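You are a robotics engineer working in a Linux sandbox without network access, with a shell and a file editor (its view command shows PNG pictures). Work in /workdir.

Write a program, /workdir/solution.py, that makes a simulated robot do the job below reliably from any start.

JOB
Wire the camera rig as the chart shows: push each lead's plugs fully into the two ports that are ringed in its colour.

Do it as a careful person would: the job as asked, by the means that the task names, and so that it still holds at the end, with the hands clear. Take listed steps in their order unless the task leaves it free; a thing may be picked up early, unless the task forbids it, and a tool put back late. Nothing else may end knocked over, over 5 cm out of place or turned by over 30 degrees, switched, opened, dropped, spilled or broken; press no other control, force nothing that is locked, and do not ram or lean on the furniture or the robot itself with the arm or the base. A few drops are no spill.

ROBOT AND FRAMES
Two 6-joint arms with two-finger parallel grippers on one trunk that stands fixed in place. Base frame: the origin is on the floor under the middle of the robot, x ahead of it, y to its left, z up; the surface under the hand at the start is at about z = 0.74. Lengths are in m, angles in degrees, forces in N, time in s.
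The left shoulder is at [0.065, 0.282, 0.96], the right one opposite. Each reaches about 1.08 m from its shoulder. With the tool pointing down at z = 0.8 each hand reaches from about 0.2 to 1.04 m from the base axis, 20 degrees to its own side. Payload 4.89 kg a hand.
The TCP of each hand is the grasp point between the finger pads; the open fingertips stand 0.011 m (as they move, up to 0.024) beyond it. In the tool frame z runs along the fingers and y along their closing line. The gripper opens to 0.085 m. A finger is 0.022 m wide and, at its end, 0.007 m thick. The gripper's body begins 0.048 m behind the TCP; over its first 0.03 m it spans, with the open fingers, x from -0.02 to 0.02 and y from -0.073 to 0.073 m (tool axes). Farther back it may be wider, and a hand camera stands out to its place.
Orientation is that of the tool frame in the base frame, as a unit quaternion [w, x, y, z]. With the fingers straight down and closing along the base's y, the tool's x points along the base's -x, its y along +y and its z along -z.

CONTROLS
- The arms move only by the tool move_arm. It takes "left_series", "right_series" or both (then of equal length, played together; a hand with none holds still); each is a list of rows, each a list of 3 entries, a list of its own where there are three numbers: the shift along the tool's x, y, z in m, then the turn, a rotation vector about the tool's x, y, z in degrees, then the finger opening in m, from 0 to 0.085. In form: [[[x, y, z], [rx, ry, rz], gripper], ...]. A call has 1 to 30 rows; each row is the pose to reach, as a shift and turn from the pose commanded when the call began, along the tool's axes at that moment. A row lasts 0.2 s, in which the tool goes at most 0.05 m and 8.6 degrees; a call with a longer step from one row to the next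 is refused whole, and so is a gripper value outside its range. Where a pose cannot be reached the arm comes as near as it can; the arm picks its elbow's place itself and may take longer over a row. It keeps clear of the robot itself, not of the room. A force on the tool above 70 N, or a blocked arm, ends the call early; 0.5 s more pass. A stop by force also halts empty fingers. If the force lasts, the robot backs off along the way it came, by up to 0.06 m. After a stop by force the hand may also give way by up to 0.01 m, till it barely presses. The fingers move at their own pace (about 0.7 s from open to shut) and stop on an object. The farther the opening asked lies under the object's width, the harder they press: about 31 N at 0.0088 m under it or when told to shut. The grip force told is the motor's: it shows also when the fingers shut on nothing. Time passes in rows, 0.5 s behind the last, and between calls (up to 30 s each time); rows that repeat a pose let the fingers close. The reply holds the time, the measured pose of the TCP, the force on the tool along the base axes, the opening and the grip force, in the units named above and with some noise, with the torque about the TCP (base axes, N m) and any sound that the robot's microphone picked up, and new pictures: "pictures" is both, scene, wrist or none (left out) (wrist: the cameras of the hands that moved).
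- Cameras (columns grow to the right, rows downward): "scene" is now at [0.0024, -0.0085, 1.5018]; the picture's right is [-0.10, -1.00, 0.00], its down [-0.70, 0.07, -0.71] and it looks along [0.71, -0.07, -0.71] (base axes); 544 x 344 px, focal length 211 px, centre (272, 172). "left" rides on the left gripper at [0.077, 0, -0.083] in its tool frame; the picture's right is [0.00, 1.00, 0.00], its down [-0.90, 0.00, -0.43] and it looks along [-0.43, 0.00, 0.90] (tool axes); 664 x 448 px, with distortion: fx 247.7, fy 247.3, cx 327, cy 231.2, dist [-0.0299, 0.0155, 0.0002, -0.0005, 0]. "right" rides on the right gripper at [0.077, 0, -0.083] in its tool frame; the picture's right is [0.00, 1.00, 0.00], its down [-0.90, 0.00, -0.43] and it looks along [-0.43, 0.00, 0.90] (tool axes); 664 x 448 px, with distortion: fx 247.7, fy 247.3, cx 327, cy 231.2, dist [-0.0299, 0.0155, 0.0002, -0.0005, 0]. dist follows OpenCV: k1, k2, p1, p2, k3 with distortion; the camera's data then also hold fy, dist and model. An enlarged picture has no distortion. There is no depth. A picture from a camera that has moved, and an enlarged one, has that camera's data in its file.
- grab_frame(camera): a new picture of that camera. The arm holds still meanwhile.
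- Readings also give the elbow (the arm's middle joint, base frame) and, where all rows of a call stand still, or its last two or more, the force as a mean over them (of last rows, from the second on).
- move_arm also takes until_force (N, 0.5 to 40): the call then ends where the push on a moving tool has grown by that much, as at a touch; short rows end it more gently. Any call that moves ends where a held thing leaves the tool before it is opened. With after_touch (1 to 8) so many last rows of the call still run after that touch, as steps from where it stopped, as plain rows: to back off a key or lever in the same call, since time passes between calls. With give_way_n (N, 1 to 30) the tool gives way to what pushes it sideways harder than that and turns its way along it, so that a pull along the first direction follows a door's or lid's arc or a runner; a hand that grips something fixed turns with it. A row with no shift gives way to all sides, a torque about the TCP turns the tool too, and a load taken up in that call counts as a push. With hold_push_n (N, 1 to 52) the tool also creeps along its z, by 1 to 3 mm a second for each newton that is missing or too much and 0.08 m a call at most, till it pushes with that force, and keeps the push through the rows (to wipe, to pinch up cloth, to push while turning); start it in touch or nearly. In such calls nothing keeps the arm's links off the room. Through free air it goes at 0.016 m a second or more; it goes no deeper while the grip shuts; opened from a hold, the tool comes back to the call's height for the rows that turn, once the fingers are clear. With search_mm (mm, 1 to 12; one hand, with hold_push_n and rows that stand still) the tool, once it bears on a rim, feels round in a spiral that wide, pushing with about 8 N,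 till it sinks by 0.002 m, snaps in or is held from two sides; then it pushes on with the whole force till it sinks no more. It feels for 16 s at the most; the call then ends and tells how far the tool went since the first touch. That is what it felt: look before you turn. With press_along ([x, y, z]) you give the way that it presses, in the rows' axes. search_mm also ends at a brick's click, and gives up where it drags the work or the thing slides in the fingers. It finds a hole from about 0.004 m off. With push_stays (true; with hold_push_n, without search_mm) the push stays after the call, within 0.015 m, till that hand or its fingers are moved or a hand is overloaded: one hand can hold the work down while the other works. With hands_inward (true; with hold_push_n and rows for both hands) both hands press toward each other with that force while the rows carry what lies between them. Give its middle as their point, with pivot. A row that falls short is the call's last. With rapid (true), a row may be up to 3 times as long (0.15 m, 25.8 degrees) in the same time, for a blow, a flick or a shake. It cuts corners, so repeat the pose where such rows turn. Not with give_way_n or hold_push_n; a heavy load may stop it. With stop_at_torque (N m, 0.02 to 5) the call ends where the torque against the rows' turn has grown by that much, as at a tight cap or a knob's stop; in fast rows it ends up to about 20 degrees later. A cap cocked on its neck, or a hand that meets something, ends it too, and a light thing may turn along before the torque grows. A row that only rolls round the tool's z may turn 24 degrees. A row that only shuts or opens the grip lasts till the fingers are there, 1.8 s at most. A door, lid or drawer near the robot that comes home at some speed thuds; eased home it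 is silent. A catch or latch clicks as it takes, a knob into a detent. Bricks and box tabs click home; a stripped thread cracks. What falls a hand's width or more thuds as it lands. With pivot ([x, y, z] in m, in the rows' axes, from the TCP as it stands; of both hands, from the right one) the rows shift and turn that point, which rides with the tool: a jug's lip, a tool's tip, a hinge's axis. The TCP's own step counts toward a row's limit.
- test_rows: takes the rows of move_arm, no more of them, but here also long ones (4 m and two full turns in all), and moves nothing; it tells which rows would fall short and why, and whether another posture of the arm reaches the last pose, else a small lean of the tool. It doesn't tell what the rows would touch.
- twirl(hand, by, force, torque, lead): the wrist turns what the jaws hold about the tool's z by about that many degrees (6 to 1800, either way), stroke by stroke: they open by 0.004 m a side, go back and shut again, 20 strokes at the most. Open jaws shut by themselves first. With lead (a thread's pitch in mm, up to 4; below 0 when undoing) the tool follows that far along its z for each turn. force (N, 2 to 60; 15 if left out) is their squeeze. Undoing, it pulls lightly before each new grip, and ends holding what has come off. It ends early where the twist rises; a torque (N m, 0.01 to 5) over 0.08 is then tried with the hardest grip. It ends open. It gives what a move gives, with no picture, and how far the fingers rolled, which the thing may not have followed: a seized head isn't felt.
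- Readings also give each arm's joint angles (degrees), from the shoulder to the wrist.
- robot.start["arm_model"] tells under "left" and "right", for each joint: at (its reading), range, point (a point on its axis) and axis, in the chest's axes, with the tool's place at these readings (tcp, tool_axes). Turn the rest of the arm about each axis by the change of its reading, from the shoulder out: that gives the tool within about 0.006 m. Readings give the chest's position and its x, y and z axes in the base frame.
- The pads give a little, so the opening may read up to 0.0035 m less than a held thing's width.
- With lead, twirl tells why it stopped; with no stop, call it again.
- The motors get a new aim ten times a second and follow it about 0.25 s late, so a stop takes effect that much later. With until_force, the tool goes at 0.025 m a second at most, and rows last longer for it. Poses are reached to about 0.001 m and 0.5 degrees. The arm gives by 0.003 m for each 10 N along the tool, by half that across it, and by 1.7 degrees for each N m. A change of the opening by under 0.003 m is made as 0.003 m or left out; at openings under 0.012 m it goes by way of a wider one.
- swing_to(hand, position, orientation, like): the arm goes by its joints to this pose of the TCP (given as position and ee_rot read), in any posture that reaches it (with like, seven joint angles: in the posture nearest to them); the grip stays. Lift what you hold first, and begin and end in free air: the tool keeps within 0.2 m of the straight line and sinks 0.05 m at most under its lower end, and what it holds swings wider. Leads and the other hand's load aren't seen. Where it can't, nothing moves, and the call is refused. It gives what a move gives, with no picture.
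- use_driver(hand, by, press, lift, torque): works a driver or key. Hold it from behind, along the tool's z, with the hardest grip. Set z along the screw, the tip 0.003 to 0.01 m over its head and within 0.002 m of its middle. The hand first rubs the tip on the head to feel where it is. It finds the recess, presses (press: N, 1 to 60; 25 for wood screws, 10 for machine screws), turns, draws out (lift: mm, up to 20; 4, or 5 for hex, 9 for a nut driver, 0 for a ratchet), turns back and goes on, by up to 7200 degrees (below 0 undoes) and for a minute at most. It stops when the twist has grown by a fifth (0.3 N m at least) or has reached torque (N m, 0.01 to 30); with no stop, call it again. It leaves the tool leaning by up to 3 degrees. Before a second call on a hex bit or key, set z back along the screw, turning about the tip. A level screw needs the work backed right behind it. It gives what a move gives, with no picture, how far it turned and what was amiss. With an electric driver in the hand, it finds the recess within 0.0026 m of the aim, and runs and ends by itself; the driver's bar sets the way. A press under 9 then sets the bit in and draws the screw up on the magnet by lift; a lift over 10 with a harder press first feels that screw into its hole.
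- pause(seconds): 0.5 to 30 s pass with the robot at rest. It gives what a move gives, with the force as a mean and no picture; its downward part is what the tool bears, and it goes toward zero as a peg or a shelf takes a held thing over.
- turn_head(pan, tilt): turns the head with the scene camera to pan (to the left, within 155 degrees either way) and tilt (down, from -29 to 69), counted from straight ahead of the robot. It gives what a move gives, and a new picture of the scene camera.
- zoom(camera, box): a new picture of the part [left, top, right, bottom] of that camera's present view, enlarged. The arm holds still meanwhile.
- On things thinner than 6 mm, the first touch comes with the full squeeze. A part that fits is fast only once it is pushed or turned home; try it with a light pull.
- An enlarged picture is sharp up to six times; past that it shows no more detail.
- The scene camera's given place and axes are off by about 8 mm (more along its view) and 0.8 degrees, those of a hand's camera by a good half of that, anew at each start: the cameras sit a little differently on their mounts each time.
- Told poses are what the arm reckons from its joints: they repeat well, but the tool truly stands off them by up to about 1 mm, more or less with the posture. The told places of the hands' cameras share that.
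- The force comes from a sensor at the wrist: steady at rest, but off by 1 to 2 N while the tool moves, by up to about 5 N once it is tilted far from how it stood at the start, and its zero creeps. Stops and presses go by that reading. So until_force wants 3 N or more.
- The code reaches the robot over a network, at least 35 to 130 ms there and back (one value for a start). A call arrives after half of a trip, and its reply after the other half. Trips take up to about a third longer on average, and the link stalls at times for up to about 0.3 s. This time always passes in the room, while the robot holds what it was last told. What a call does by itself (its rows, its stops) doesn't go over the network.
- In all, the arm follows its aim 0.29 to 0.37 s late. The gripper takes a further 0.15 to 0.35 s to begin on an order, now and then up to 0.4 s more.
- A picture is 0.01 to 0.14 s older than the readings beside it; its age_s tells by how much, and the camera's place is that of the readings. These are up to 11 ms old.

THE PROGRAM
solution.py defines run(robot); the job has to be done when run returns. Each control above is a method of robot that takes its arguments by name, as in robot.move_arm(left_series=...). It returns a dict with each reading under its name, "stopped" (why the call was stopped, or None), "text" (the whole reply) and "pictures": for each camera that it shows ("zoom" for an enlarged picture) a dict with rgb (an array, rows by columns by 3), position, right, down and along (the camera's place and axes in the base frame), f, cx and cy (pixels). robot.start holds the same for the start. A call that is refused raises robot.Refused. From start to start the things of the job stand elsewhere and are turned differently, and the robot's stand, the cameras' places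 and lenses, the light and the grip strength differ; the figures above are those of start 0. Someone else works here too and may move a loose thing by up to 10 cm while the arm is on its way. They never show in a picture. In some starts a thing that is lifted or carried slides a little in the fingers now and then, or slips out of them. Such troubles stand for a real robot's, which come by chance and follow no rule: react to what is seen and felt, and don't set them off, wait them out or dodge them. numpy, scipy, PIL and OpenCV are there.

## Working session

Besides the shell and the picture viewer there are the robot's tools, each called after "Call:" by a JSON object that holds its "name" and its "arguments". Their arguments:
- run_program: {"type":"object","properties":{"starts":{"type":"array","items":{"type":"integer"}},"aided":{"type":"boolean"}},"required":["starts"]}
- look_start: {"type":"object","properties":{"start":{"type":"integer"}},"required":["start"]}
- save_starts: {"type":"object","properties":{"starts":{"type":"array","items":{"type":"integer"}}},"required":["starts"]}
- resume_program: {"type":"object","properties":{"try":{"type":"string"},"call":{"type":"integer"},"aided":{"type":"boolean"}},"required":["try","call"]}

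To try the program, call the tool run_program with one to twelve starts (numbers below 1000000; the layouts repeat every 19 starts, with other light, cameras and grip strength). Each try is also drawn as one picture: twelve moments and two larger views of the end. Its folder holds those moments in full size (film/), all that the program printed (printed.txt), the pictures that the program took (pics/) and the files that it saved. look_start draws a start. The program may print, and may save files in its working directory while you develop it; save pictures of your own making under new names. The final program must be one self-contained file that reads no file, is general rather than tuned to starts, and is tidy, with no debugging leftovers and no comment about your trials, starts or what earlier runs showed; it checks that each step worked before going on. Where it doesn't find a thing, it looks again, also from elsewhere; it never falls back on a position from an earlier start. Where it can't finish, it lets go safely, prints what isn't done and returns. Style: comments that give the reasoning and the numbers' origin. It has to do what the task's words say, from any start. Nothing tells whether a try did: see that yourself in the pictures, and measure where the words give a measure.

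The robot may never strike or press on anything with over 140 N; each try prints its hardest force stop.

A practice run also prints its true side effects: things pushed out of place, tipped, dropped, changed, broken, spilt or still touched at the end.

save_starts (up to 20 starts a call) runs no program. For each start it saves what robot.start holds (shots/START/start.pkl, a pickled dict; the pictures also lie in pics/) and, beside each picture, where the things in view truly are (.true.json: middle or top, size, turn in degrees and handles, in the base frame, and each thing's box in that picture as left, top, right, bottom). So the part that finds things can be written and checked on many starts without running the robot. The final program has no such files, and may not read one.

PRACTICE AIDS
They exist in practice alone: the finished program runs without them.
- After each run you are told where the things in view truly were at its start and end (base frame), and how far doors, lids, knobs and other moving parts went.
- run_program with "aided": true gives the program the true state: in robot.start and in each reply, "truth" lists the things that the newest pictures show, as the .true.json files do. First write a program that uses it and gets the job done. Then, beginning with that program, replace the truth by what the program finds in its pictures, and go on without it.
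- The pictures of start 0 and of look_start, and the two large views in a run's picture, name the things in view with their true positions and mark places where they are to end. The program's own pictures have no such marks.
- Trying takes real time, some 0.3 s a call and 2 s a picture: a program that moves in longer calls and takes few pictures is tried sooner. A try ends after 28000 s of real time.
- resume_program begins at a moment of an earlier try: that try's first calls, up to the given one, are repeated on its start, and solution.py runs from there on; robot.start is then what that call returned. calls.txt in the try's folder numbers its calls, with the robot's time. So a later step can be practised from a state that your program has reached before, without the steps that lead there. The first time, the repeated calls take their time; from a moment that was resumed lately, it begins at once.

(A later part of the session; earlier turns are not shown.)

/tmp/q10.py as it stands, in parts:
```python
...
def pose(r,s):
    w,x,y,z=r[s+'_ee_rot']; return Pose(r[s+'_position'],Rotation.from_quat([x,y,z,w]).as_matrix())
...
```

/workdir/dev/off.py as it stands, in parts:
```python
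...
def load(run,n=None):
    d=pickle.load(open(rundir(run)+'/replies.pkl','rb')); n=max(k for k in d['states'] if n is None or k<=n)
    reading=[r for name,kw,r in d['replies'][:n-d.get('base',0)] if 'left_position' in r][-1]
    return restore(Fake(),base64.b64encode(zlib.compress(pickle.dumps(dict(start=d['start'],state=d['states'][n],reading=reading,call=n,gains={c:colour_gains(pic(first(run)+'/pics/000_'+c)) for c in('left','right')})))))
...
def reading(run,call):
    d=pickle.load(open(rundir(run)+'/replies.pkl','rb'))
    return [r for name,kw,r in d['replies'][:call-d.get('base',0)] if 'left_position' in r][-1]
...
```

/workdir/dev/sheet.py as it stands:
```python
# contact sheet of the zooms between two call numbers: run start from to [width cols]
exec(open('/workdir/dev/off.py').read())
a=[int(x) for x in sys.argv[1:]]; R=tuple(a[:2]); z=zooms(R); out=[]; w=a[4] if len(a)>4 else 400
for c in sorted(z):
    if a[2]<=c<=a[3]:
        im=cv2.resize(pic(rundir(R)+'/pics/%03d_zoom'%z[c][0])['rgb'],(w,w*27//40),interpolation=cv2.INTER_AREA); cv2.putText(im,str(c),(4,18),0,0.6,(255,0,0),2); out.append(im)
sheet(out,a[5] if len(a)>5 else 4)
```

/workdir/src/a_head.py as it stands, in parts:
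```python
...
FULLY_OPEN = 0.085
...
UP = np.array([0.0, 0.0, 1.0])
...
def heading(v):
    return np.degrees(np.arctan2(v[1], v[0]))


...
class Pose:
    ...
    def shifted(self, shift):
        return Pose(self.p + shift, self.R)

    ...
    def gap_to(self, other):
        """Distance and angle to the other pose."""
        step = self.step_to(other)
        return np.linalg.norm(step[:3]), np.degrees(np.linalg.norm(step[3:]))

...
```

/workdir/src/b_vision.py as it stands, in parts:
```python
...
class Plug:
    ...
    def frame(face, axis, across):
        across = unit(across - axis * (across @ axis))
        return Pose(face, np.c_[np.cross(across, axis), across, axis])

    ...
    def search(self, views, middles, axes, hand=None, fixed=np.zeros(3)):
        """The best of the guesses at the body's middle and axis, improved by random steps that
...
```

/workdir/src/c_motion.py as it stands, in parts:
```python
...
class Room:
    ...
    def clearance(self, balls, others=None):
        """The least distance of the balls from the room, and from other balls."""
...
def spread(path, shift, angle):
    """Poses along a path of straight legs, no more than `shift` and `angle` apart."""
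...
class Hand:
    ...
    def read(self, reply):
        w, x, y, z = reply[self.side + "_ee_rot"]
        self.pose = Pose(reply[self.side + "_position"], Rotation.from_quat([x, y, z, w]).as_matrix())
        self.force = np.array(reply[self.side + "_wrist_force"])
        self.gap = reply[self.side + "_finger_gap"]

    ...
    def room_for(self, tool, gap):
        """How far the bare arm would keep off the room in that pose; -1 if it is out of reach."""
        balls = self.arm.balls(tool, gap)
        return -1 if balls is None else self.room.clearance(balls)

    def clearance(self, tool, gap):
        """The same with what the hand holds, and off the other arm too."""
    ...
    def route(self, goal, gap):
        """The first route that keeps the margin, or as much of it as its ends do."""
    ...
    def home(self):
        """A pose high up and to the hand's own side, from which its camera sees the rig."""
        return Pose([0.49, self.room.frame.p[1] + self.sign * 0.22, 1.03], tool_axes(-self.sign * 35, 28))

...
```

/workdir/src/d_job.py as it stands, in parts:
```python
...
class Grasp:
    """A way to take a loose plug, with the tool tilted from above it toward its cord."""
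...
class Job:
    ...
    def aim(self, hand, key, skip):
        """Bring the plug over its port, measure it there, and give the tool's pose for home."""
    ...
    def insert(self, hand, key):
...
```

View /workdir/dev/m1.png

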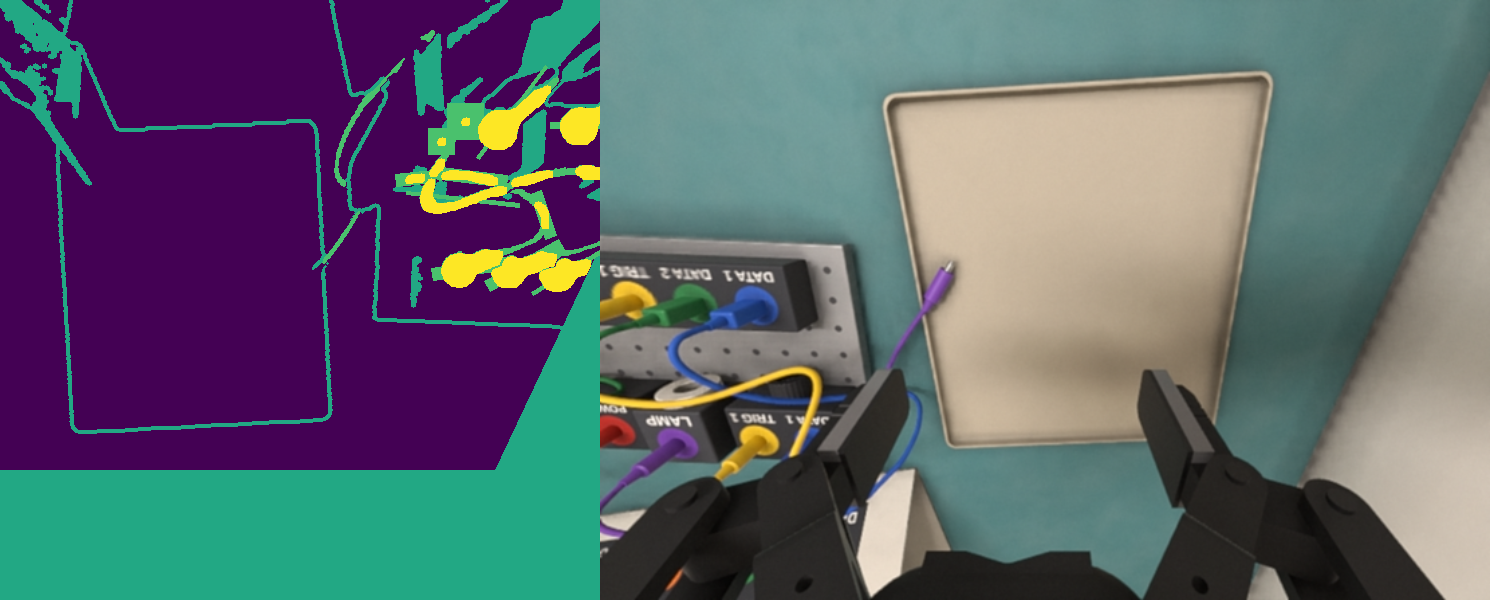

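```bash
cd /workdir && cat > /tmp/t4.py <<'EOF'
import glob,re,collections
rows=[]
for f in sorted(glob.glob('/workdir/runs/0[2-5]*/log.txt')):
    L=open(f).read().split('\n')
    for i,l in enumerate(L):
        m=re.search(r'descent short (\S+) .* z (\S+)',l)
        if m:
            prev=[x for x in L[:i] if 'grasp' in x][-1:] or ['']; ly=[x for x in L[:i] if 'lying2' in x][-1:] or ['']
            nxt=[x for x in L[i:] if 'SETBACK' in x or 'DONE' in x or 'put down' in x][:1] or ['']
            rows.append((float(m[1]),float(m[2]),'ready' if 'ready' in prev[0] else 'any',f[14:27],prev[0][-32:],ly[0][13:100],nxt[0][13:100]))
import numpy as np
r=np.array([x[0] for x in rows if x[2]=='ready']); print(len(r),np.histogram(r,[-5,-2,-1,0,0.5,1,1.5,2,3.5,20]))
for x in sorted(rows):
    if 0.3<x[0]<3.6: print(*x)
EOF
python3 /tmp/t4.py; grep -v "register\|find\|feel\|push left\|standing" runs/050_start2062/log.txt | cut -c1-190 | awk '/DONE .*green.*device/{f=1} f' | head -75;  grep -B6 -A8 SETBACK runs/050_start2063/log.txt | cut -c1-190
```

```text
1063 (array([430, 469, 136,  10,   2,   3,   3,   6,   3]), array([-5. , -2. , -1. ,  0. ,  0.5,  1. ,  1.5,  2. ,  3.5, 20. ]))
0.4 4.0 any 023_start2016 p.float64(0.0)) least depth 0.00 ying2 green mid [ 0.7923 -0.2909  0.7484] rig [  59. -335.] tail 40 pitch -1 roll 1 sha ut down short 2.4
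0.4 4.2 any 021_start5/lo p.float64(0.0)) least depth 0.00 ying2 green mid [ 0.7503 -0.27    0.7491] rig [  47. -325.] tail 38 pitch -1 roll 2 sha ut down short 3.1
0.5 4.3 any 040_start2054 p.float64(0.0)) least depth 0.00 ying2 green mid [ 0.7963 -0.2861  0.7482] rig [  62. -331.] tail 39 pitch -0 roll 0 sha ut down short 2.3
0.5 4.9 any 040_start2059 p.float64(0.0)) least depth 0.00 ying2 blue mid [0.7431 0.2943 0.7486] rig [ 52. 342.] tail -44 pitch -1 roll 1 share 1. ut down short 3.0
0.5 5.1 any 023_start2013 p.float64(0.0)) least depth 0.00 ying2 green mid [ 0.8375 -0.2769  0.7504] rig [  46. -338.] tail 46 pitch -1 roll 88 sh ut down short 4.5
0.5 6.3 any 022_start2005 .float64(0.02)) least depth 0.00 ying2 purple mid [0.6758 0.1863 0.75  ] rig [-17. 248.] tail -33 pitch -9 roll 0 share  ut down short 2.7
0.5 6.3 any 028_start2045 p.float64(0.0)) least depth 0.00 ying2 red mid [ 0.743  -0.1167  0.7498] rig [   0. -229.] tail 29 pitch -7 roll 0 share ut down short 0.0
0.6 3.8 any 022_start2008 p.float64(0.0)) least depth 0.00 ying2 green mid [ 0.695  -0.3817  0.748 ] rig [  58. -329.] tail 38 pitch -0 roll 1 sha ut down short 3.9
0.6 4.2 any 028_start2040 p.float64(0.0)) least depth 0.00 ying2 green mid [ 0.7302 -0.3891  0.7485] rig [  64. -341.] tail 42 pitch -0 roll 1 sha ut down short 2.3
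0.6 76.3 ready 021_start2/lo 0 back 23.0 spare 8.1 depth 0.00 ying2 purple mid [ 0.7574 -0.0113  0.8136] rig [ 15. -58.] tail 37 pitch -57 roll 13 sh ONE ('purple', 'hub')
0.7 4.8 any 021_start2/lo p.float64(0.0)) least depth 0.00 ying2 green mid [ 0.7933 -0.2683  0.7496] rig [  58. -313.] tail 32 pitch -0 roll 89 sh ETBACK the hub's green plug the plug slipped from the fingers
0.7 4.9 any 028_start2036 p.float64(0.0)) least depth 0.00 ying2 green mid [ 0.7969 -0.3358  0.7482] rig [  40. -337.] tail 39 pitch -0 roll 0 sha ut down short 2.7
0.7 5.4 any 022_start2001 p.float64(0.0)) least depth 0.00 ying2 blue mid [0.649  0.4418 0.749 ] rig [ 46. 342.] tail -42 pitch -1 roll 1 share 0. ut down short 3.6
0.8 4.3 any 028_start2046 p.float64(0.0)) least depth 0.00 ying2 green mid [ 0.6956 -0.3753  0.7481] rig [  60. -322.] tail 38 pitch -0 roll 0 sha ut down short 2.0
0.8 5.0 ready 021_start24/l 0 back 20.0 spare 5.0 depth 0.00 ying2 green mid [ 0.6031 -0.0642  0.7487] rig [-100. -118.] tail -6 pitch -10 roll 2 sh ONE ('green', 'device')
0.8 5.2 any 021_start6/lo p.float64(0.0)) least depth 0.00 ying2 blue mid [0.6526 0.4378 0.7483] rig [ 49. 339.] tail -42 pitch -1 roll 1 share 0. ut down short 2.9
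1.0 4.3 any 021_start0/lo p.float64(0.0)) least depth 0.00 ying2 green mid [ 0.7869 -0.376   0.7484] rig [  43. -335.] tail 37 pitch 0 roll 0 shar ut down short 2.0
1.0 4.4 any 040_start2048 p.float64(0.0)) least depth 0.00 ying2 green mid [ 0.7436 -0.2781  0.7483] rig [  65. -338.] tail 43 pitch -0 roll 2 sha ut down short -0.7
1.0 4.6 any 050_start2066 p.float64(0.0)) least depth 0.00 ying2 green mid [ 0.6754 -0.3403  0.7475] rig [  66. -332.] tail 40 pitch -1 roll 1 sha ut down short 2.8
1.0 4.7 any 022_start2004 p.float64(0.0)) least depth 0.00 ying2 green mid [ 0.8285 -0.3521  0.7477] rig [  53. -351.] tail 41 pitch -0 roll 1 sha ut down short 2.4
1.0 4.8 any 023_start2019 p.float64(0.0)) least depth 0.00 ying2 green mid [ 0.7578 -0.2812  0.7479] rig [  55. -335.] tail 42 pitch -1 roll 1 sha ut down short 2.6
1.1 4.2 any 050_start2067 p.float64(0.0)) least depth 0.00 ying2 green mid [ 0.7447 -0.2752  0.748 ] rig [  68. -336.] tail 44 pitch -1 roll 3 sha ut down short -0.2
1.1 4.9 any 028_start2045 p.float64(0.0)) least depth 0.00 ying2 green mid [ 0.8006 -0.2275  0.7495] rig [  63. -337.] tail 46 pitch -1 roll 88 sh ut down short 3.4
1.1 4.9 any 050_start2065 p.float64(0.0)) least depth 0.00 ying2 green mid [ 0.6876 -0.3909  0.7481] rig [  52. -338.] tail 40 pitch -0 roll 1 sha ut down short 2.5
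1.1 7.5 any 022_start2004 p.float64(0.0)) least depth 0.00 ying2 purple mid [0.7828 0.2375 0.7511] rig [-14. 237.] tail -33 pitch -11 roll 0 share ut down short 1.2
1.1 7.5 ready 040_start2058 0 back 21.0 spare 4.9 depth 0.00 ying2 purple mid [0.6126 0.3262 0.7503] rig [ 11. 226.] tail -30 pitch -5 roll 0 share  ETBACK the hub's purple plug the plug slipped from the fingers
1.2 4.4 any 025_start2029 p.float64(0.0)) least depth 0.00 ying2 green mid [ 0.7392 -0.277   0.7479] rig [  62. -337.] tail 43 pitch -1 roll 2 sha ut down short -0.1
1.2 4.8 any 040_start2058 p.float64(0.0)) least depth 0.00 ying2 green mid [ 0.6426 -0.2328  0.7482] rig [  48. -333.] tail 38 pitch -0 roll 0 sha ut down short 2.1
1.2 4.8 any 040_start2059 p.float64(0.0)) least depth 0.00 ying2 green mid [ 0.734  -0.384   0.7478] rig [  69. -336.] tail 42 pitch -1 roll 2 sha ut down short -0.1
1.2 4.9 any 025_start2034 p.float64(0.0)) least depth 0.00 ying2 green mid [ 0.7067 -0.3873  0.7487] rig [  49. -348.] tail 41 pitch -1 roll 2 sha ut down short 2.4
1.2 7.1 ready 023_start2015 0 back 18.0 spare 3.1 depth 0.00 ying2 purple mid [0.6681 0.184  0.7501] rig [-11. 220.] tail -28 pitch -4 roll 0 share  ONE ('purple', 'hub')
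1.3 4.9 any 025_start2028 p.float64(0.0)) least depth 0.00 ying2 green mid [ 0.6758 -0.3389  0.7481] rig [  65. -331.] tail 40 pitch -1 roll 1 sha ut down short 2.4
1.3 11.5 ready 021_start37/l 0 back 23.0 spare 6.9 depth 0.28 ying2 red mid [ 0.7652 -0.1543  0.7532] rig [ -22. -211.] tail 41 pitch -11 roll 0 shar ONE ('red', 'hub')
1.4 5.1 any 023_start2013 p.float64(0.0)) least depth 0.00 ying2 red mid [ 0.7765 -0.1646  0.7495] rig [ -11. -223.] tail 30 pitch -7 roll 0 share ut down short -0.4
1.4 7.8 any 046_start2048 .float64(2.22)) least depth 1.24 ying2 yellow mid [0.6883 0.3158 0.7505] rig [  6. 255.] tail -21 pitch -3 roll 0 share  ut down short 4.6
1.5 4.7 any 028_start2039 p.float64(0.0)) least depth 0.00 ying2 green mid [ 0.645  -0.2308  0.748 ] rig [  52. -331.] tail 39 pitch -0 roll 0 sha ut down short 1.8
1.5 5.9 any 025_start2030 p.float64(0.0)) least depth 0.00 ying2 blue mid [0.6959 0.3342 0.748 ] rig [ 60. 342.] tail -41 pitch -0 roll 2 share 0. ut down short 2.9
1.6 3.6 ready 040_start2059 0 back 20.0 spare 5.0 depth 0.00 ying2 green mid [ 0.5924 -0.2237  0.7458] rig [ -79. -181.] tail -5 pitch -2 roll 1 sha ONE ('green', 'hub')
1.6 3.9 ready 022_start2008 0 back 20.0 spare 5.0 depth 0.00 ying2 green mid [ 0.5973 -0.3719  0.748 ] rig [ -40. -321.] tail 30 pitch 5 roll 5 shar ONE ('green', 'hub')
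1.6 5.0 any 040_start2053 p.float64(0.0)) least depth 0.00 ying2 green mid [ 0.7079 -0.387   0.7474] rig [  50. -347.] tail 41 pitch -0 roll 1 sha ut down short 2.3
1.7 3.9 ready 021_start5/lo 5 back 21.0 spare 5.4 depth 0.00 ying2 green mid [ 0.6626 -0.2628  0.7483] rig [ -40. -318.] tail 31 pitch 5 roll 4 shar ONE ('green', 'hub')
1.7 44.0 any 028_start2044 p.float64(0.0)) least depth 0.00 ying2 blue mid [0.6623 0.0571 0.7869] rig [-17. 117.] tail 166 pitch 0 roll 6 share 0.7 ut down short 0.8
1.8 4.7 any 021_start2/lo p.float64(0.0)) least depth 0.00 ying2 green mid [ 0.7948 -0.2941  0.7477] rig [  60. -339.] tail 42 pitch -1 roll 1 sha ETBACK the hub's green plug the plug slipped from the fingers
1.9 5.2 any 028_start2047 p.float64(0.0)) least depth 0.00 ying2 green mid [ 0.6763 -0.3443  0.7473] rig [  66. -336.] tail 40 pitch -0 roll 1 sha ut down short 1.9
1.9 8.2 any 040_start2049 p.float64(0.0)) least depth 0.00 ying2 blue mid [0.6753 0.325  0.7521] rig [ 39. 332.] tail -38 pitch -1 roll 89 share 0 ut down short 5.9
2.1 11.6 ready 050_start2061 5 back 21.0 spare 5.4 depth 0.27 ying2 purple mid [0.7845 0.2375 0.7525] rig [-12. 235.] tail -32 pitch -12 roll 0 share ETBACK the hub's purple plug the plug slipped from the fingers
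2.2 5.4 any 022_start2010 p.float64(0.0)) least depth 0.00 ying2 green mid [ 0.742  -0.2864  0.7475] rig [  65. -347.] tail 45 pitch -1 roll 3 sha ut down short 2.1
2.3 4.5 ready 021_start2/lo 5 back 21.0 spare 5.4 depth 0.00 ying2 green mid [ 0.7278 -0.2559  0.7472] rig [  -8. -303.] tail 23 pitch -3 roll 86 sh ONE ('green', 'hub')
2.6 5.1 ready 023_start2021 0 back 20.0 spare 5.0 depth 0.00 ying2 green mid [ 0.5942 -0.2248  0.7473] rig [ -79. -182.] tail -3 pitch -2 roll 1 sha ONE ('green', 'hub')
2.7 5.9 any 021_start30/l .float64(0.62)) least depth 0.52 ying2 yellow mid [0.6336 0.1254 0.7495] rig [-38. 188.] tail 19 pitch -9 roll 0 share 0 ETBACK the hub's yellow plug the fingers shut to 10 mm, which is not the plug's size
2.9 5.1 ready 022_start2002 0 back 20.0 spare 5.0 depth 0.00 ying2 green mid [ 0.5941 -0.2247  0.7471] rig [ -78. -182.] tail -4 pitch -2 roll 2 sha ONE ('green', 'hub')
3.0 17.4 ready 021_start22/l 0 back 23.0 spare 7.1 depth 0.23 ying2 blue mid [0.8221 0.1792 0.7544] rig [ 69. 177.] tail -23 pitch -25 roll 14 share  ETBACK the hub's blue plug the plug slipped from the fingers
3.2 4.1 ready 028_start2042 0 back 21.0 spare 5.0 depth 0.00 ying2 green mid [ 0.7699 -0.3136  0.7459] rig [  -5. -315.] tail 22 pitch -0 roll 6 sha ONE ('green', 'hub')
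3.5 5.9 ready 022_start2002 0 back 20.0 spare 5.1 depth 0.00 ying2 orange mid [ 0.5944 -0.2237  0.7472] rig [ -78. -181.] tail -1 pitch -0 roll 0 sh ETBACK the hub's orange plug the fingers shut to 0 mm, which is not the plug's size
 263.7 #192 DONE ('green', 'device')
 283.9 #205 lying green right mid [ 0.7222 -0.4072  0.7555] rig [  38. -344.] tail 43 pitch 1 roll 87 share 0.99
 283.9 #205 any grasp (0, 14, np.float64(0.0)) least depth 0.00
 286.4 #207 lying2 green mid [ 0.7241 -0.4069  0.7514] rig [  40. -344.] tail 44 pitch -0 roll 89 share 0.92
 286.4 #207 ready grasp tilt 40 back 19.0 spare 3.1 depth 0.00
 292.2 #210    call right 5 stopped in row 5 (right hand): the force on the tool changed by as muc [] F [-1.5 -0.1  2. ] gap 0.0192
 292.2 #210 descent short -1.4 miss [-0.3 -0.  -1.4] z 3.9 [-1.5 -0.1  2. ]
 305.9 #219 sight ('green', 'hub') share 0.88 moved in hand [-0.1  0.9  0.6] [-9.3 -0.   0. ] y 0.1 spare 2.4
 305.9 #219 SETBACK the hub's green plug as the plug is held, the hand cannot bring it to the port
 315.8 #222    call right 6 stopped in row 6 (right hand): the force on the tool changed by as muc [] F [0.  0.8 1.6] gap 0.012
 315.8 #222 put down short 6.5
 327.5 #231 lying green right mid [ 0.7474 -0.2044  0.7532] rig [  59. -142.] tail 83 pitch 36 roll 33 share 0.38
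 327.5 #232 lying green right mid [ 0.7303 -0.3905  0.7592] rig [  45. -328.] tail 68 pitch -8 roll 12 share 1.00
 327.5 #232 ready grasp tilt 50 back 20.0 spare 4.9 depth 0.00
 330.9 #234 lying2 green mid [ 0.7333 -0.3908  0.7523] rig [  48. -328.] tail 68 pitch -8 roll 16 share 0.90
 330.9 #234 ready grasp tilt 50 back 20.0 spare 4.9 depth 0.00
 335.9 #237 descent short -2.6 miss [ 0.5  0.2 -2.6] z 4.3 [-0.1 -0.4  2.5]
 340.6 #241 SETBACK the hub's green plug the fingers shut to 18 mm, which is not the plug's size
 347.8 #247 lying green right mid [ 0.7482 -0.205   0.7525] rig [  60. -142.] tail 71 pitch 41 roll 24 share 0.36
 347.8 #248 lying green right mid [ 0.7313 -0.3907  0.7591] rig [  46. -328.] tail 68 pitch -8 roll 12 share 1.00
 347.8 #248 ready grasp tilt 50 back 20.0 spare 4.9 depth 0.00
 351.3 #250 lying2 green mid [ 0.7343 -0.3907  0.7523] rig [  49. -328.] tail 68 pitch -9 roll 14 share 0.91
 351.3 #250 any grasp (0, 14, np.float64(0.0)) least depth 0.00
 351.3 #250 spot mid [ 0.6445 -0.382   0.7506] rig [ -41. -321.] tail 32 pitch -0 roll 0 15
 357.4 #253    call right 5 stopped in row 5 (right hand): the force on the tool changed by as muc [] F [-0.9  0.4  0.6] gap 0.0253
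 357.4 #253 descent short -1.1 miss [ 0.3 -0.2 -1.1] z 3.6 [-0.9  0.4  0.6]
 362.1 #257 SETBACK the hub's green plug the fingers shut to 18 mm, which is not the plug's size
 369.9 #264 lying green right mid [ 0.7789 -0.1856  0.7527] rig [  91. -122.] tail 71 pitch 33 roll 35 share 0.36
 369.9 #265 lying green right mid [ 0.7453 -0.3768  0.7565] rig [  60. -314.] tail 70 pitch 1 roll 85 share 1.00
 369.9 #265 ready grasp tilt 50 back 20.0 spare 4.9 depth 0.00
 373.5 #267 lying2 green mid [ 0.748  -0.3765  0.7512] rig [  62. -314.] tail 71 pitch -1 roll 88 share 0.92
 373.5 #267 ready grasp tilt 50 back 20.0 spare 4.9 depth 0.00
 378.5 #270    call right 5 stopped in row 5 (right hand): the force on the tool changed by as muc [] F [-0.5 -1.1  4.5] gap 0.0195
 378.5 #270 descent short -1.1 miss [ 0.6 -0.6 -1.1] z 4.0 [-0.5 -1.1  4.5]
 391.5 #279 sight ('green', 'hub') share 0.83 moved in hand [ -0.2   2.7 -11.7] [-0.5 -0.  -0. ] y 0.2 spare -7.0
 391.5 #279 SETBACK the hub's green plug as the plug is held, the hand cannot bring it to the port
 401.0 #282    call right 6 stopped in row 5 (right hand): the force on the tool changed by as muc [] F [-0.9  0.5  4.8] gap 0.012
 401.0 #282 put down short 6.4
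 414.9 #292 lying blue left mid [0.7639 0.2238 0.7494] rig [ 70. 287.] tail -32 pitch -3 roll 1 share 1.00
 414.9 #292 any grasp (0, 14, np.float64(0.0)) least depth 0.00
 417.1 #294 lying2 blue mid [0.7637 0.2233 0.75  ] rig [ 70. 286.] tail -31 pitch -1 roll 1 share 1.00
 417.1 #294 any grasp (0, 14, np.float64(0.0)) least depth 0.00
 417.1 #294 spot mid [0.6533 0.2379 0.7506] rig [-41. 300.] tail -31 pitch -0 roll 0 15
 422.4 #297    call left 5 stopped in row 5 (left hand): the force on the tool changed by as much [] F [-0.5  0.1  1.1] gap 0.0227
 422.4 #297 descent short -0.4 miss [-0.2  0.3 -0.4] z 4.2 [-0.5  0.1  1.1]
 430.9 #302    call left 6 stopped in row 6 (left hand): the force on the tool changed by as much [] F [-0.8 -0.3  0.8] gap 0.016
 430.9 #302 put down short 3.5
 435.3 #307 lying blue left mid [0.6603 0.2501 0.7535] rig [-34. 312.] tail -29 pitch 1 roll 89 share 1.00
 435.3 #307 ready grasp tilt 50 back 20.0 spare 4.9 depth 0.00
 438.2 #309 lying2 blue mid [0.6605 0.2502 0.7517] rig [-34. 312.] tail -29 pitch -0 roll 89 share 0.99
 438.2 #309 ready grasp tilt 50 back 20.0 spare 4.9 depth 0.00
 442.8 #312 descent short -1.8 miss [ 0.2 -0.1 -1.8] z 3.9 [-2.  -1.9  2.5]
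 453.8 #320 sight ('blue', 'hub') share 0.79 moved in hand [ 0.2  1.1 -0.3] [-0.6 -0.  -0. ] y -0.2 spare 4.8
 462.0 #326    call left 3  ['heard: snap'] F [-2.1  0.  14.1] gap 0.012
 465.9 #329 DONE ('blue', 'hub')
 472.0 #333 lying yellow left mid [0.7108 0.2299 0.7513] rig [ 17. 293.] tail -37 pitch -4 roll 0 share 1.00
 472.0 #333 ready grasp tilt 45 back 21.0 spare 5.4 depth 0.00
 474.5 #335 lying2 yellow mid [0.7111 0.2295 0.7513] rig [ 17. 293.] tail -37 pitch -1 roll 0 share 0.98
 474.5 #335 ready grasp tilt 40 back 21.0 spare 4.9 depth 0.00
 479.1 #338 descent short -2.4 miss [ 0.   0.5 -2.4] z 3.9 [-0.7 -1.6  1.9]
 509.7 #353 sight ('yellow', 'hub') share 1.00 moved in hand [-0.4  0.5 -0.2] [-0.   1.5 -0. ] y 0.5 spare 4.2
 519.2 #360    call left 3  ['heard: snap'] F [-2.7  2.5  9.8] gap 0.0115
 523.0 #363 DONE ('yellow', 'hub')
 528.6 #367 lying orange right mid [ 0.7    -0.3276  0.7513] rig [  15. -265.] tail 36 pitch -4 roll 1 share 1.00
 528.6 #367 ready grasp tilt 45 back 21.0 spare 5.4 depth 0.00
 531.3 #369 lying2 orange mid [ 0.7011 -0.3272  0.7502] rig [  16. -265.] tail 36 pitch -3 roll 0 share 0.99
 531.3 #369 ready grasp tilt 45 back 21.0 spare 5.4 depth 0.00
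 536.2 #372    call right 5 stopped in row 5 (right hand): the force on the tool changed by as muc [] F [-1.3 -1.2  1.9] gap 0.0195
 536.2 #372 descent short -1.5 miss [ 0.4 -0.3 -1.5] z 4.1 [-1.3 -1.2  1.9]
 566.1 #387 sight ('orange', 'hub') share 0.95 moved in hand [ 1.  -0.3 -0.2] [-0.   3.5  0. ] y -0.3 spare 5.0
 575.8 #394    call right 3  ['heard: snap'] F [ 1.6  2.5 10.1] gap 0.0115
 580.0 #397 DONE ('orange', 'hub')
 585.6 #401 lying purple left mid [0.6788 0.1857 0.7518] rig [-14. 248.] tail -32 pitch -12 roll 0 share 0.93
 585.6 #401 any grasp (20, 4, np.float64(0.0)) least depth 0.00
 587.8 #403 lying2 purple mid [0.6787 0.1857 0.7518] rig [-14. 248.] tail -33 pitch -13 roll 0 share 0.95
 539.6 #376   feel 0.8
 541.5 #377   feel 1.2
 543.4 #378   feel 1.0
 545.3 #379   feel 1.2
 547.2 #380   feel 0.7
 549.0 #381   feel 0.5
 549.0 #381 SETBACK the hub's purple plug the hand has no clear way
 555.4 #384 put down short -0.1
 561.8 #389 find 7.1 [-1.   0.1  0. ]
 561.8 #389 register [8] 8 rig mm/deg [-0.4   0.32  0.03] nudges [-0.   0.3 -0.2  0.9  0.3  0.3]
 564.6 #392 lying purple left mid [0.6922 0.1897 0.7498] rig [ 27. 246.] tail -26 pitch -14 roll 0 share 0.96
 564.6 #392 ready grasp tilt 50 back 20.0 spare 5.1 depth 0.00
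 567.0 #394 lying2 purple mid [0.6903 0.1903 0.7518] rig [ 25. 246.] tail -26 pitch -12 roll 0 share 0.96
 567.0 #394 ready grasp tilt 50 back 20.0 spare 5.1 depth 0.00
 571.6 #397 descent short -2.8 miss [ 0.  -0.3 -2.8] z 6.1 [-2.1 -1.5  1.2]
```

```bash
cd /workdir && grep -v "register\|find\|feel\|push left\|standing" runs/050_start2062/log.txt | cut -c1-190 | awk -F'#' '{n=$2+0; if (n>=465) print}' | head -50; python3 dev/sheet.py 50 2062 204 283 330 5; cp dev/m1.png dev/m2.png;  python3 dev/sheet.py 50 2062 490 585 330 5
```

```text
 697.7 #470 sight ('red', 'hub') share 1.00 moved in hand [ 1.7 -0.4 -0.4] [ 0.   0.9 -0. ] y -0.4 spare 4.6
 707.2 #477    call right 3  ['heard: snap'] F [-0.5 -2.4 18.8] gap 0.012
 711.1 #480 DONE ('red', 'hub')
 732.8 #493 lying green right mid [ 0.7797 -0.0993  0.7507] rig [ 91. -36.] tail -24 pitch 8 roll 57 share 0.11
 732.8 #494 lying green right mid [ 0.7429 -0.2266  0.7996] rig [  56. -163.] tail -57 pitch 48 roll 40 share 0.00
 736.3 #497 lying green right mid [ 0.7329 -0.2482  0.7796] rig [  46. -185.] tail -57 pitch 56 roll 27 share 0.63
 736.3 #497 any grasp (0, 14, np.float64(0.0)) least depth 0.00
 739.6 #499 lying2 green mid [ 0.7466 -0.2636  0.7556] rig [  60. -200.] tail 1 pitch 67 roll 23 share 0.21
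 739.6 #499 SETBACK the hub's green plug the plug does not lie as it was seen
 750.2 #506 lying green right mid [ 0.7876 -0.0941  0.7511] rig [ 98. -31.] tail -15 pitch 31 roll 59 share 0.17
 750.2 #507 lying green right mid [ 0.7445 -0.2086  0.8013] rig [  57. -146.] tail 36 pitch 37 roll 35 share 0.30
 752.9 #510 lying green right mid [ 0.7334 -0.2483  0.779 ] rig [  46. -185.] tail -56 pitch 56 roll 27 share 0.63
 752.9 #510 any grasp (0, 14, np.float64(0.0)) least depth 0.00
 756.2 #512 lying2 green mid [ 0.7449 -0.2653  0.7614] rig [  58. -202.] tail 42 pitch 63 roll 25 share 0.33
 756.2 #512 SETBACK the hub's green plug the plug does not lie as it was seen
 764.9 #518 lying green right mid [ 0.7818 -0.1079  0.7515] rig [ 93. -44.] tail 19 pitch 28 roll 14 share 0.43
 764.9 #519 lying green right mid [ 0.7625 -0.1845  0.7567] rig [  75. -121.] tail 37 pitch 39 roll 30 share 0.38
 767.5 #522 lying green right mid [ 0.7376 -0.2526  0.7725] rig [  51. -190.] tail -56 pitch 42 roll 27 share 0.57
 767.5 #522 any grasp (0, 14, np.float64(0.0)) least depth 0.00
 770.6 #524 lying2 green mid [ 0.7445 -0.2635  0.7612] rig [  58. -200.] tail 13 pitch 67 roll 23 share 0.38
 770.6 #524 SETBACK the hub's green plug the plug does not lie as it was seen
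 799.3 #540 lying green right mid [ 0.7759 -0.1168  0.7596] rig [ 87. -54.] tail -90 pitch -36 roll 20 share 0.38
 799.3 #541 lying green right mid [ 0.7805 -0.1609  0.74  ] rig [ 92. -98.] tail 11 pitch 15 roll 53 share 0.42
 802.8 #544 lying green right mid [ 0.7415 -0.2578  0.7657] rig [  55. -195.] tail -52 pitch 46 roll 27 share 0.57
 802.8 #544 any grasp (0, 14, np.float64(0.0)) least depth 0.00
 806.8 #546 lying2 green mid [ 0.745  -0.2639  0.7606] rig [  58. -201.] tail 28 pitch 65 roll 25 share 0.33
 806.8 #546 SETBACK the hub's green plug the plug does not lie as it was seen
 815.3 #552 lying green right mid [ 0.7827 -0.1047  0.7589] rig [ 93. -41.] tail -87 pitch -21 roll 13 share 0.12
 818.7 #555 lying green right mid [ 0.7397 -0.2597  0.7651] rig [  53. -197.] tail -44 pitch 37 roll 53 share 0.37
 828.6 #562 lying green right mid [ 0.8316 -0.221   0.792 ] rig [ 144. -157.] tail -35 pitch 72 roll 11 share 0.30
 828.6 #563 lying green right mid [ 0.7517 -0.2608  0.7598] rig [  65. -198.] tail 0 pitch 1 roll 19 share 0.86
 828.6 #563 any grasp (0, 14, np.float64(0.0)) least depth 0.00
 830.9 #565 lying2 green mid [ 0.7508 -0.2602  0.7597] rig [  64. -197.] tail 12 pitch -34 roll 11 share 0.70
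 830.9 #565 ready grasp tilt 50 back 20.0 spare 4.9 depth 0.00
 835.9 #568 descent short -3.3 miss [ 0.2 -0.1 -3.3] z 14.4 [-0.7  0.8 -0.7]
 865.9 #581 sight ('green', 'hub') share 0.97 moved in hand [-0.3 -0.3  0.9] [0.  0.8 0. ] y -0.3 spare 4.4
 873.9 #587    call right 3  ['heard: snap'] F [-0.3 -0.5 10.9] gap 0.016
 878.6 #590 DONE ('green', 'hub')
 900.9 #601 MISSING []
```

View /workdir/dev/m2.png

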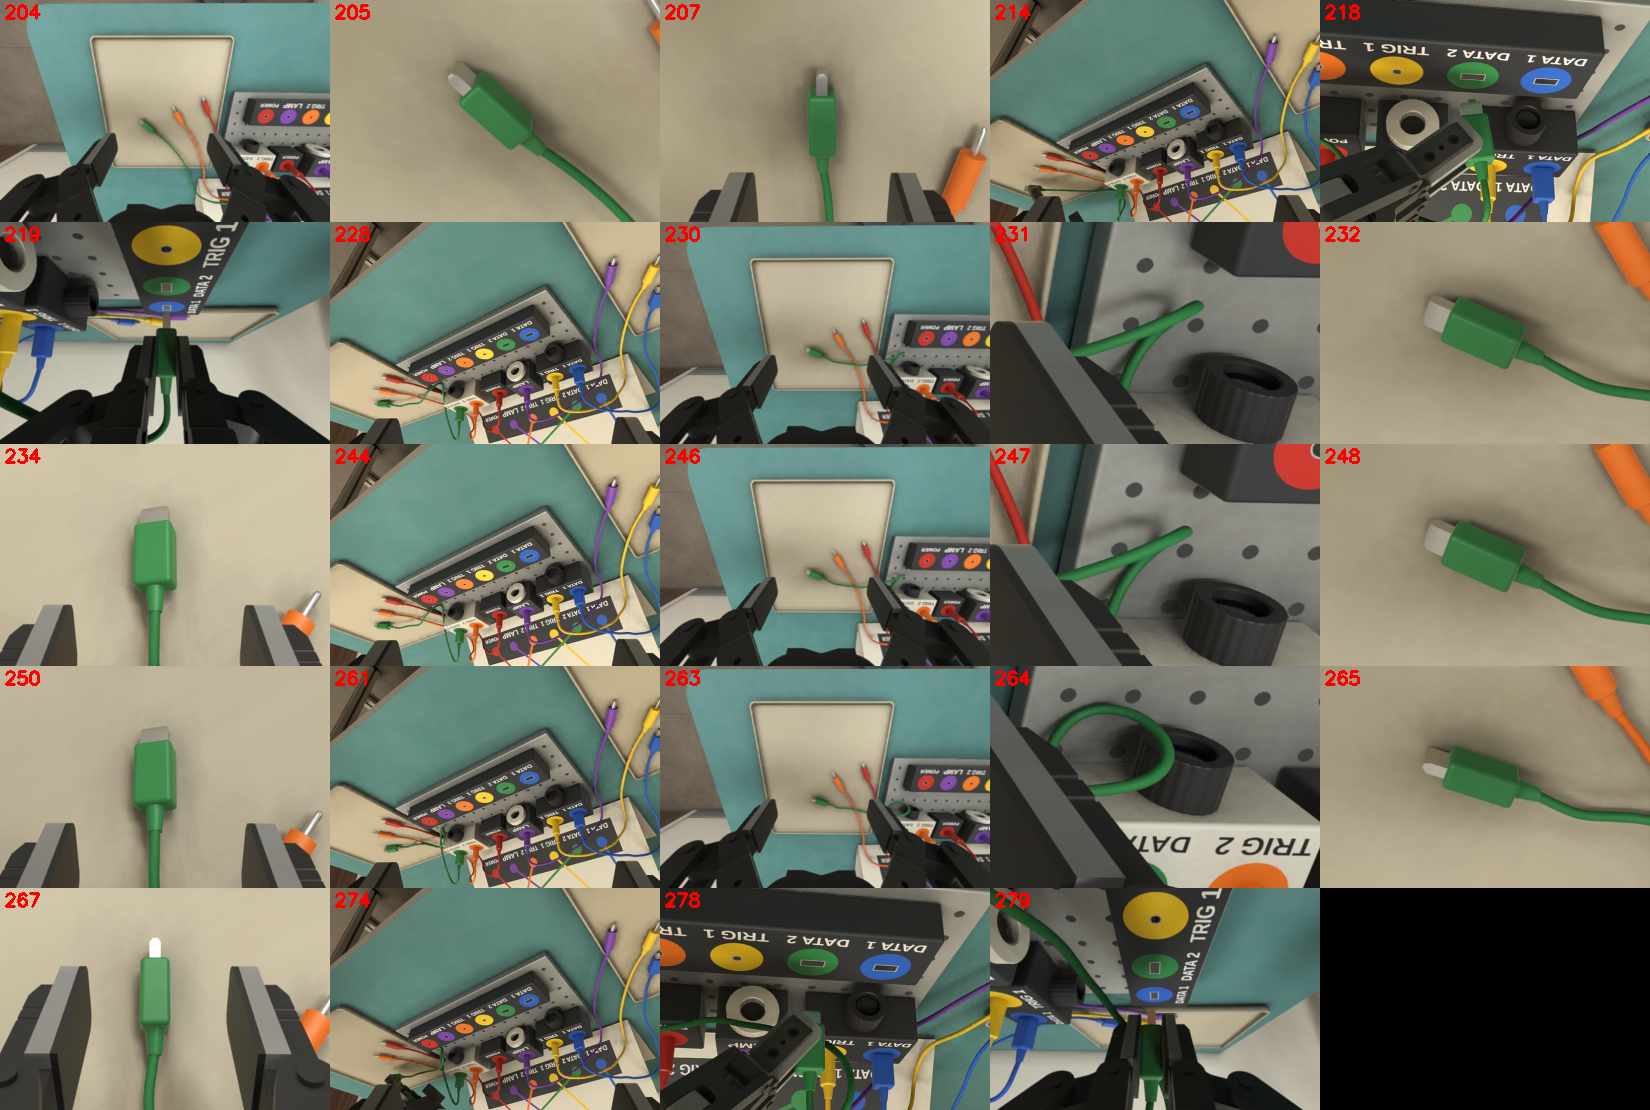

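```bash
cd /workdir && awk -F'#' '{n=$2+0; if (n>=360 && n<=376) print}' runs/050_start2063/log.txt | cut -c1-170; cat > /tmp/t5.py <<'EOF'
import sys; sys.path.insert(0,'/workdir/dev')
from off import *
R=(50,2063)
job=load(R,375); hand=job.hands[0]; plug=job.plugs['purple']; key=('purple','hub')
for hh in job.hands: hh.read(reading(R,381)); hh.aim=hh.pose
for tilt in (40,45,50):
    hand.plug=plug; hand.held=Grasp(plug,plug.frame(np.zeros(3),np.array([-1.,0,0]),np.array([0,1.,0])),tilt,0.02).held
    seat=job.seat(hand,plug,key,hand.held); hover=seat.shifted(UP*(plug.tip+job.HOVER))
    end=hover.shifted(job.rig.pose.R@[-0.04,0,0.05])
    print(tilt,hand.aim.p,end.p,hand.aim.gap_to(end),'yaw',heading(np.cross(end.R[:,1],UP)),hand.room_for(end,0.012),hand.clearance(end,0.012),hand.route(end,0.012) is not None, hand.other.pose.p)
    print(np.round(np.array([hand.clearance(p,.012) for p in spread([hand.aim,end],0.015,5)])*1000))
EOF
python3 /tmp/t5.py
```

```text
 521.0 #362 DONE ('orange', 'hub')
 526.4 #366 lying purple left mid [0.6898 0.1891 0.7476] rig [ 24. 245.] tail -28 pitch -7 roll 0 share 1.00
 526.4 #366 ready grasp tilt 45 back 21.0 spare 5.4 depth 0.00
 528.8 #368 lying2 purple mid [0.6884 0.1895 0.7493] rig [ 23. 246.] tail -28 pitch -5 roll 0 share 1.00
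 528.8 #368 ready grasp tilt 40 back 21.0 spare 4.9 depth 0.00
 533.4 #371    call left 5 stopped in row 5 (left hand): the force on the tool changed by as much [] F [-1.9 -0.9  2.1] gap 0.0192
 533.4 #371 descent short -1.6 miss [-0.1 -0.  -1.6] z 4.1 [-1.9 -0.9  2.1]
 537.1 #375 find 8.9 [ 1.  -0.1  0. ]
 537.1 #375 register [9] 9 rig mm/deg [-0.31 -0.09  0.01] nudges [-0.  -0.7  0.5  0.5  0.5  0.7]
 539.6 #376   feel 0.8
40 [0.6082 0.1729 0.8867] [ 0.6399 -0.1298  0.8857] (np.float64(0.304352165000586), np.float64(0.11138372459744654)) yaw 6.293154653188421 0.06308693299537123 -0.004359849415347106 False [ 0.4893 -0.2772  1.0299]
[108. 108.  96.  83.  71.  59.  50.  42.  39.  39.  39.  39.  39.  39.  39.  39.  39.  39.  38.  24.   9.  -4.]
45 [0.6082 0.1729 0.8867] [ 0.6405 -0.1297  0.887 ] (np.float64(0.3043475154226458), np.float64(4.893702326547548)) yaw 6.293154653188421 0.0640286618705759 0.002398946188767192 True [ 0.4893 -0.2772  1.0299]
[109. 109.  95.  82.  70.  59.  49.  41.  38.  38.  39.  38.  38.  39.  39.  39.  39.  39.  39.  28.  15.   2.]
50 [0.6082 0.1729 0.8867] [ 0.6414 -0.1296  0.8883] (np.float64(0.30434999228600884), np.float64(9.893646305133297)) yaw 6.293154653188421 0.06494743536557697 0.01433547806652596 True [ 0.4893 -0.2772  1.0299]
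[110. 108.  95.  82.  70.  58.  48.  41.  37.  37.  38.  38.  38.  38.  38.  38.  39.  39.  39.  36.  25.  14.]
```

```bash
cd /workdir && cat > /tmp/t6.py <<'EOF'
import sys; sys.path.insert(0,'/workdir/dev')
from off import *
for R in [(40,s) for s in range(2053,2060)]+[(50,s) for s in range(2060,2072)]:
    job=load(R); out=[]
    for h in job.hands:
        out+=[round(h.room_for(h.home().shifted([0,h.sign*o,0]),FULLY_OPEN)*1000) for o in (0,.04)]
    hand=job.hands[0]; plug=job.plugs['purple']; key=('purple','hub'); job.rig.plugged-={key,('red','hub')}
    hand.plug=plug; hand.held=Grasp(plug,plug.frame(np.zeros(3),np.array([-1.,0,0]),np.array([0,1.,0])),37,0.02).held
    seat=job.seat(hand,plug,key,hand.held); cl=[]
    for o in (0,.04):
        hand.other.pose=hand.other.home().shifted([0,-o,0]); hand.other.gap=.085
        if seat: cl.append(round(1000*hand.clearance(seat.shifted(UP*(plug.tip+job.HOVER)).shifted(job.rig.pose.R@[-0.04,0,0.05]),.012)))
    print(R[1],job.rig.pose.p.round(2),list(job.room.sides),out,cl)
EOF
python3 /tmp/t6.py
```

```text
2053 [ 0.67 -0.04  0.78] ['left'] [141, 122, 275, 277] [33, 52]
2054 [0.74 0.05 0.78] ['left'] [192, 167, 277, 277] [40, 52]
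2055 [0.76 0.   0.78] ['left'] [177, 151, 277, 277] [35, 52]
2056 [ 0.66 -0.06  0.78] ['left'] [143, 135, 276, 277] [15, 52]
2057 [0.7  0.05 0.78] ['left'] [188, 165, 277, 277] [25, 52]
2058 [0.6  0.1  0.78] ['left'] [210, 188, 239, 252] [52, 52]
2059 [ 0.68 -0.05  0.78] ['left'] [144, 130, 277, 277] [32, 52]
2060 [0.79 0.06 0.78] ['left'] [188, 165, 276, 276] [52, 52]
2061 [0.79 0.   0.78] ['left'] [184, 158, 276, 276] [52, 52]
2062 [ 0.69 -0.06  0.78] ['left'] [147, 139, 276, 276] [26, 52]
2063 [ 0.69 -0.06  0.78] ['left'] [130, 123, 277, 277] [-5, 34]
2064 [0.75 0.11 0.78] ['left'] [209, 187, 276, 276] [47, 52]
2065 [ 0.64 -0.05  0.78] ['left'] [142, 131, 263, 274] [37, 52]
2066 [ 0.63 -0.01  0.78] ['left'] [174, 147, 252, 264] [52, 52]
2067 [0.68 0.06 0.78] ['left'] [187, 164, 277, 277] [26, 52]
2068 [ 0.66 -0.01  0.78] ['left'] [175, 147, 273, 277] [12, 51]
2069 [0.67 0.   0.78] ['left'] [170, 143, 272, 277] [39, 52]
2070 [0.78 0.06 0.78] ['left'] [192, 169, 276, 276] [43, 52]
2071 [ 0.75 -0.04  0.78] ['left'] [144, 127, 276, 276] [39, 52]
```

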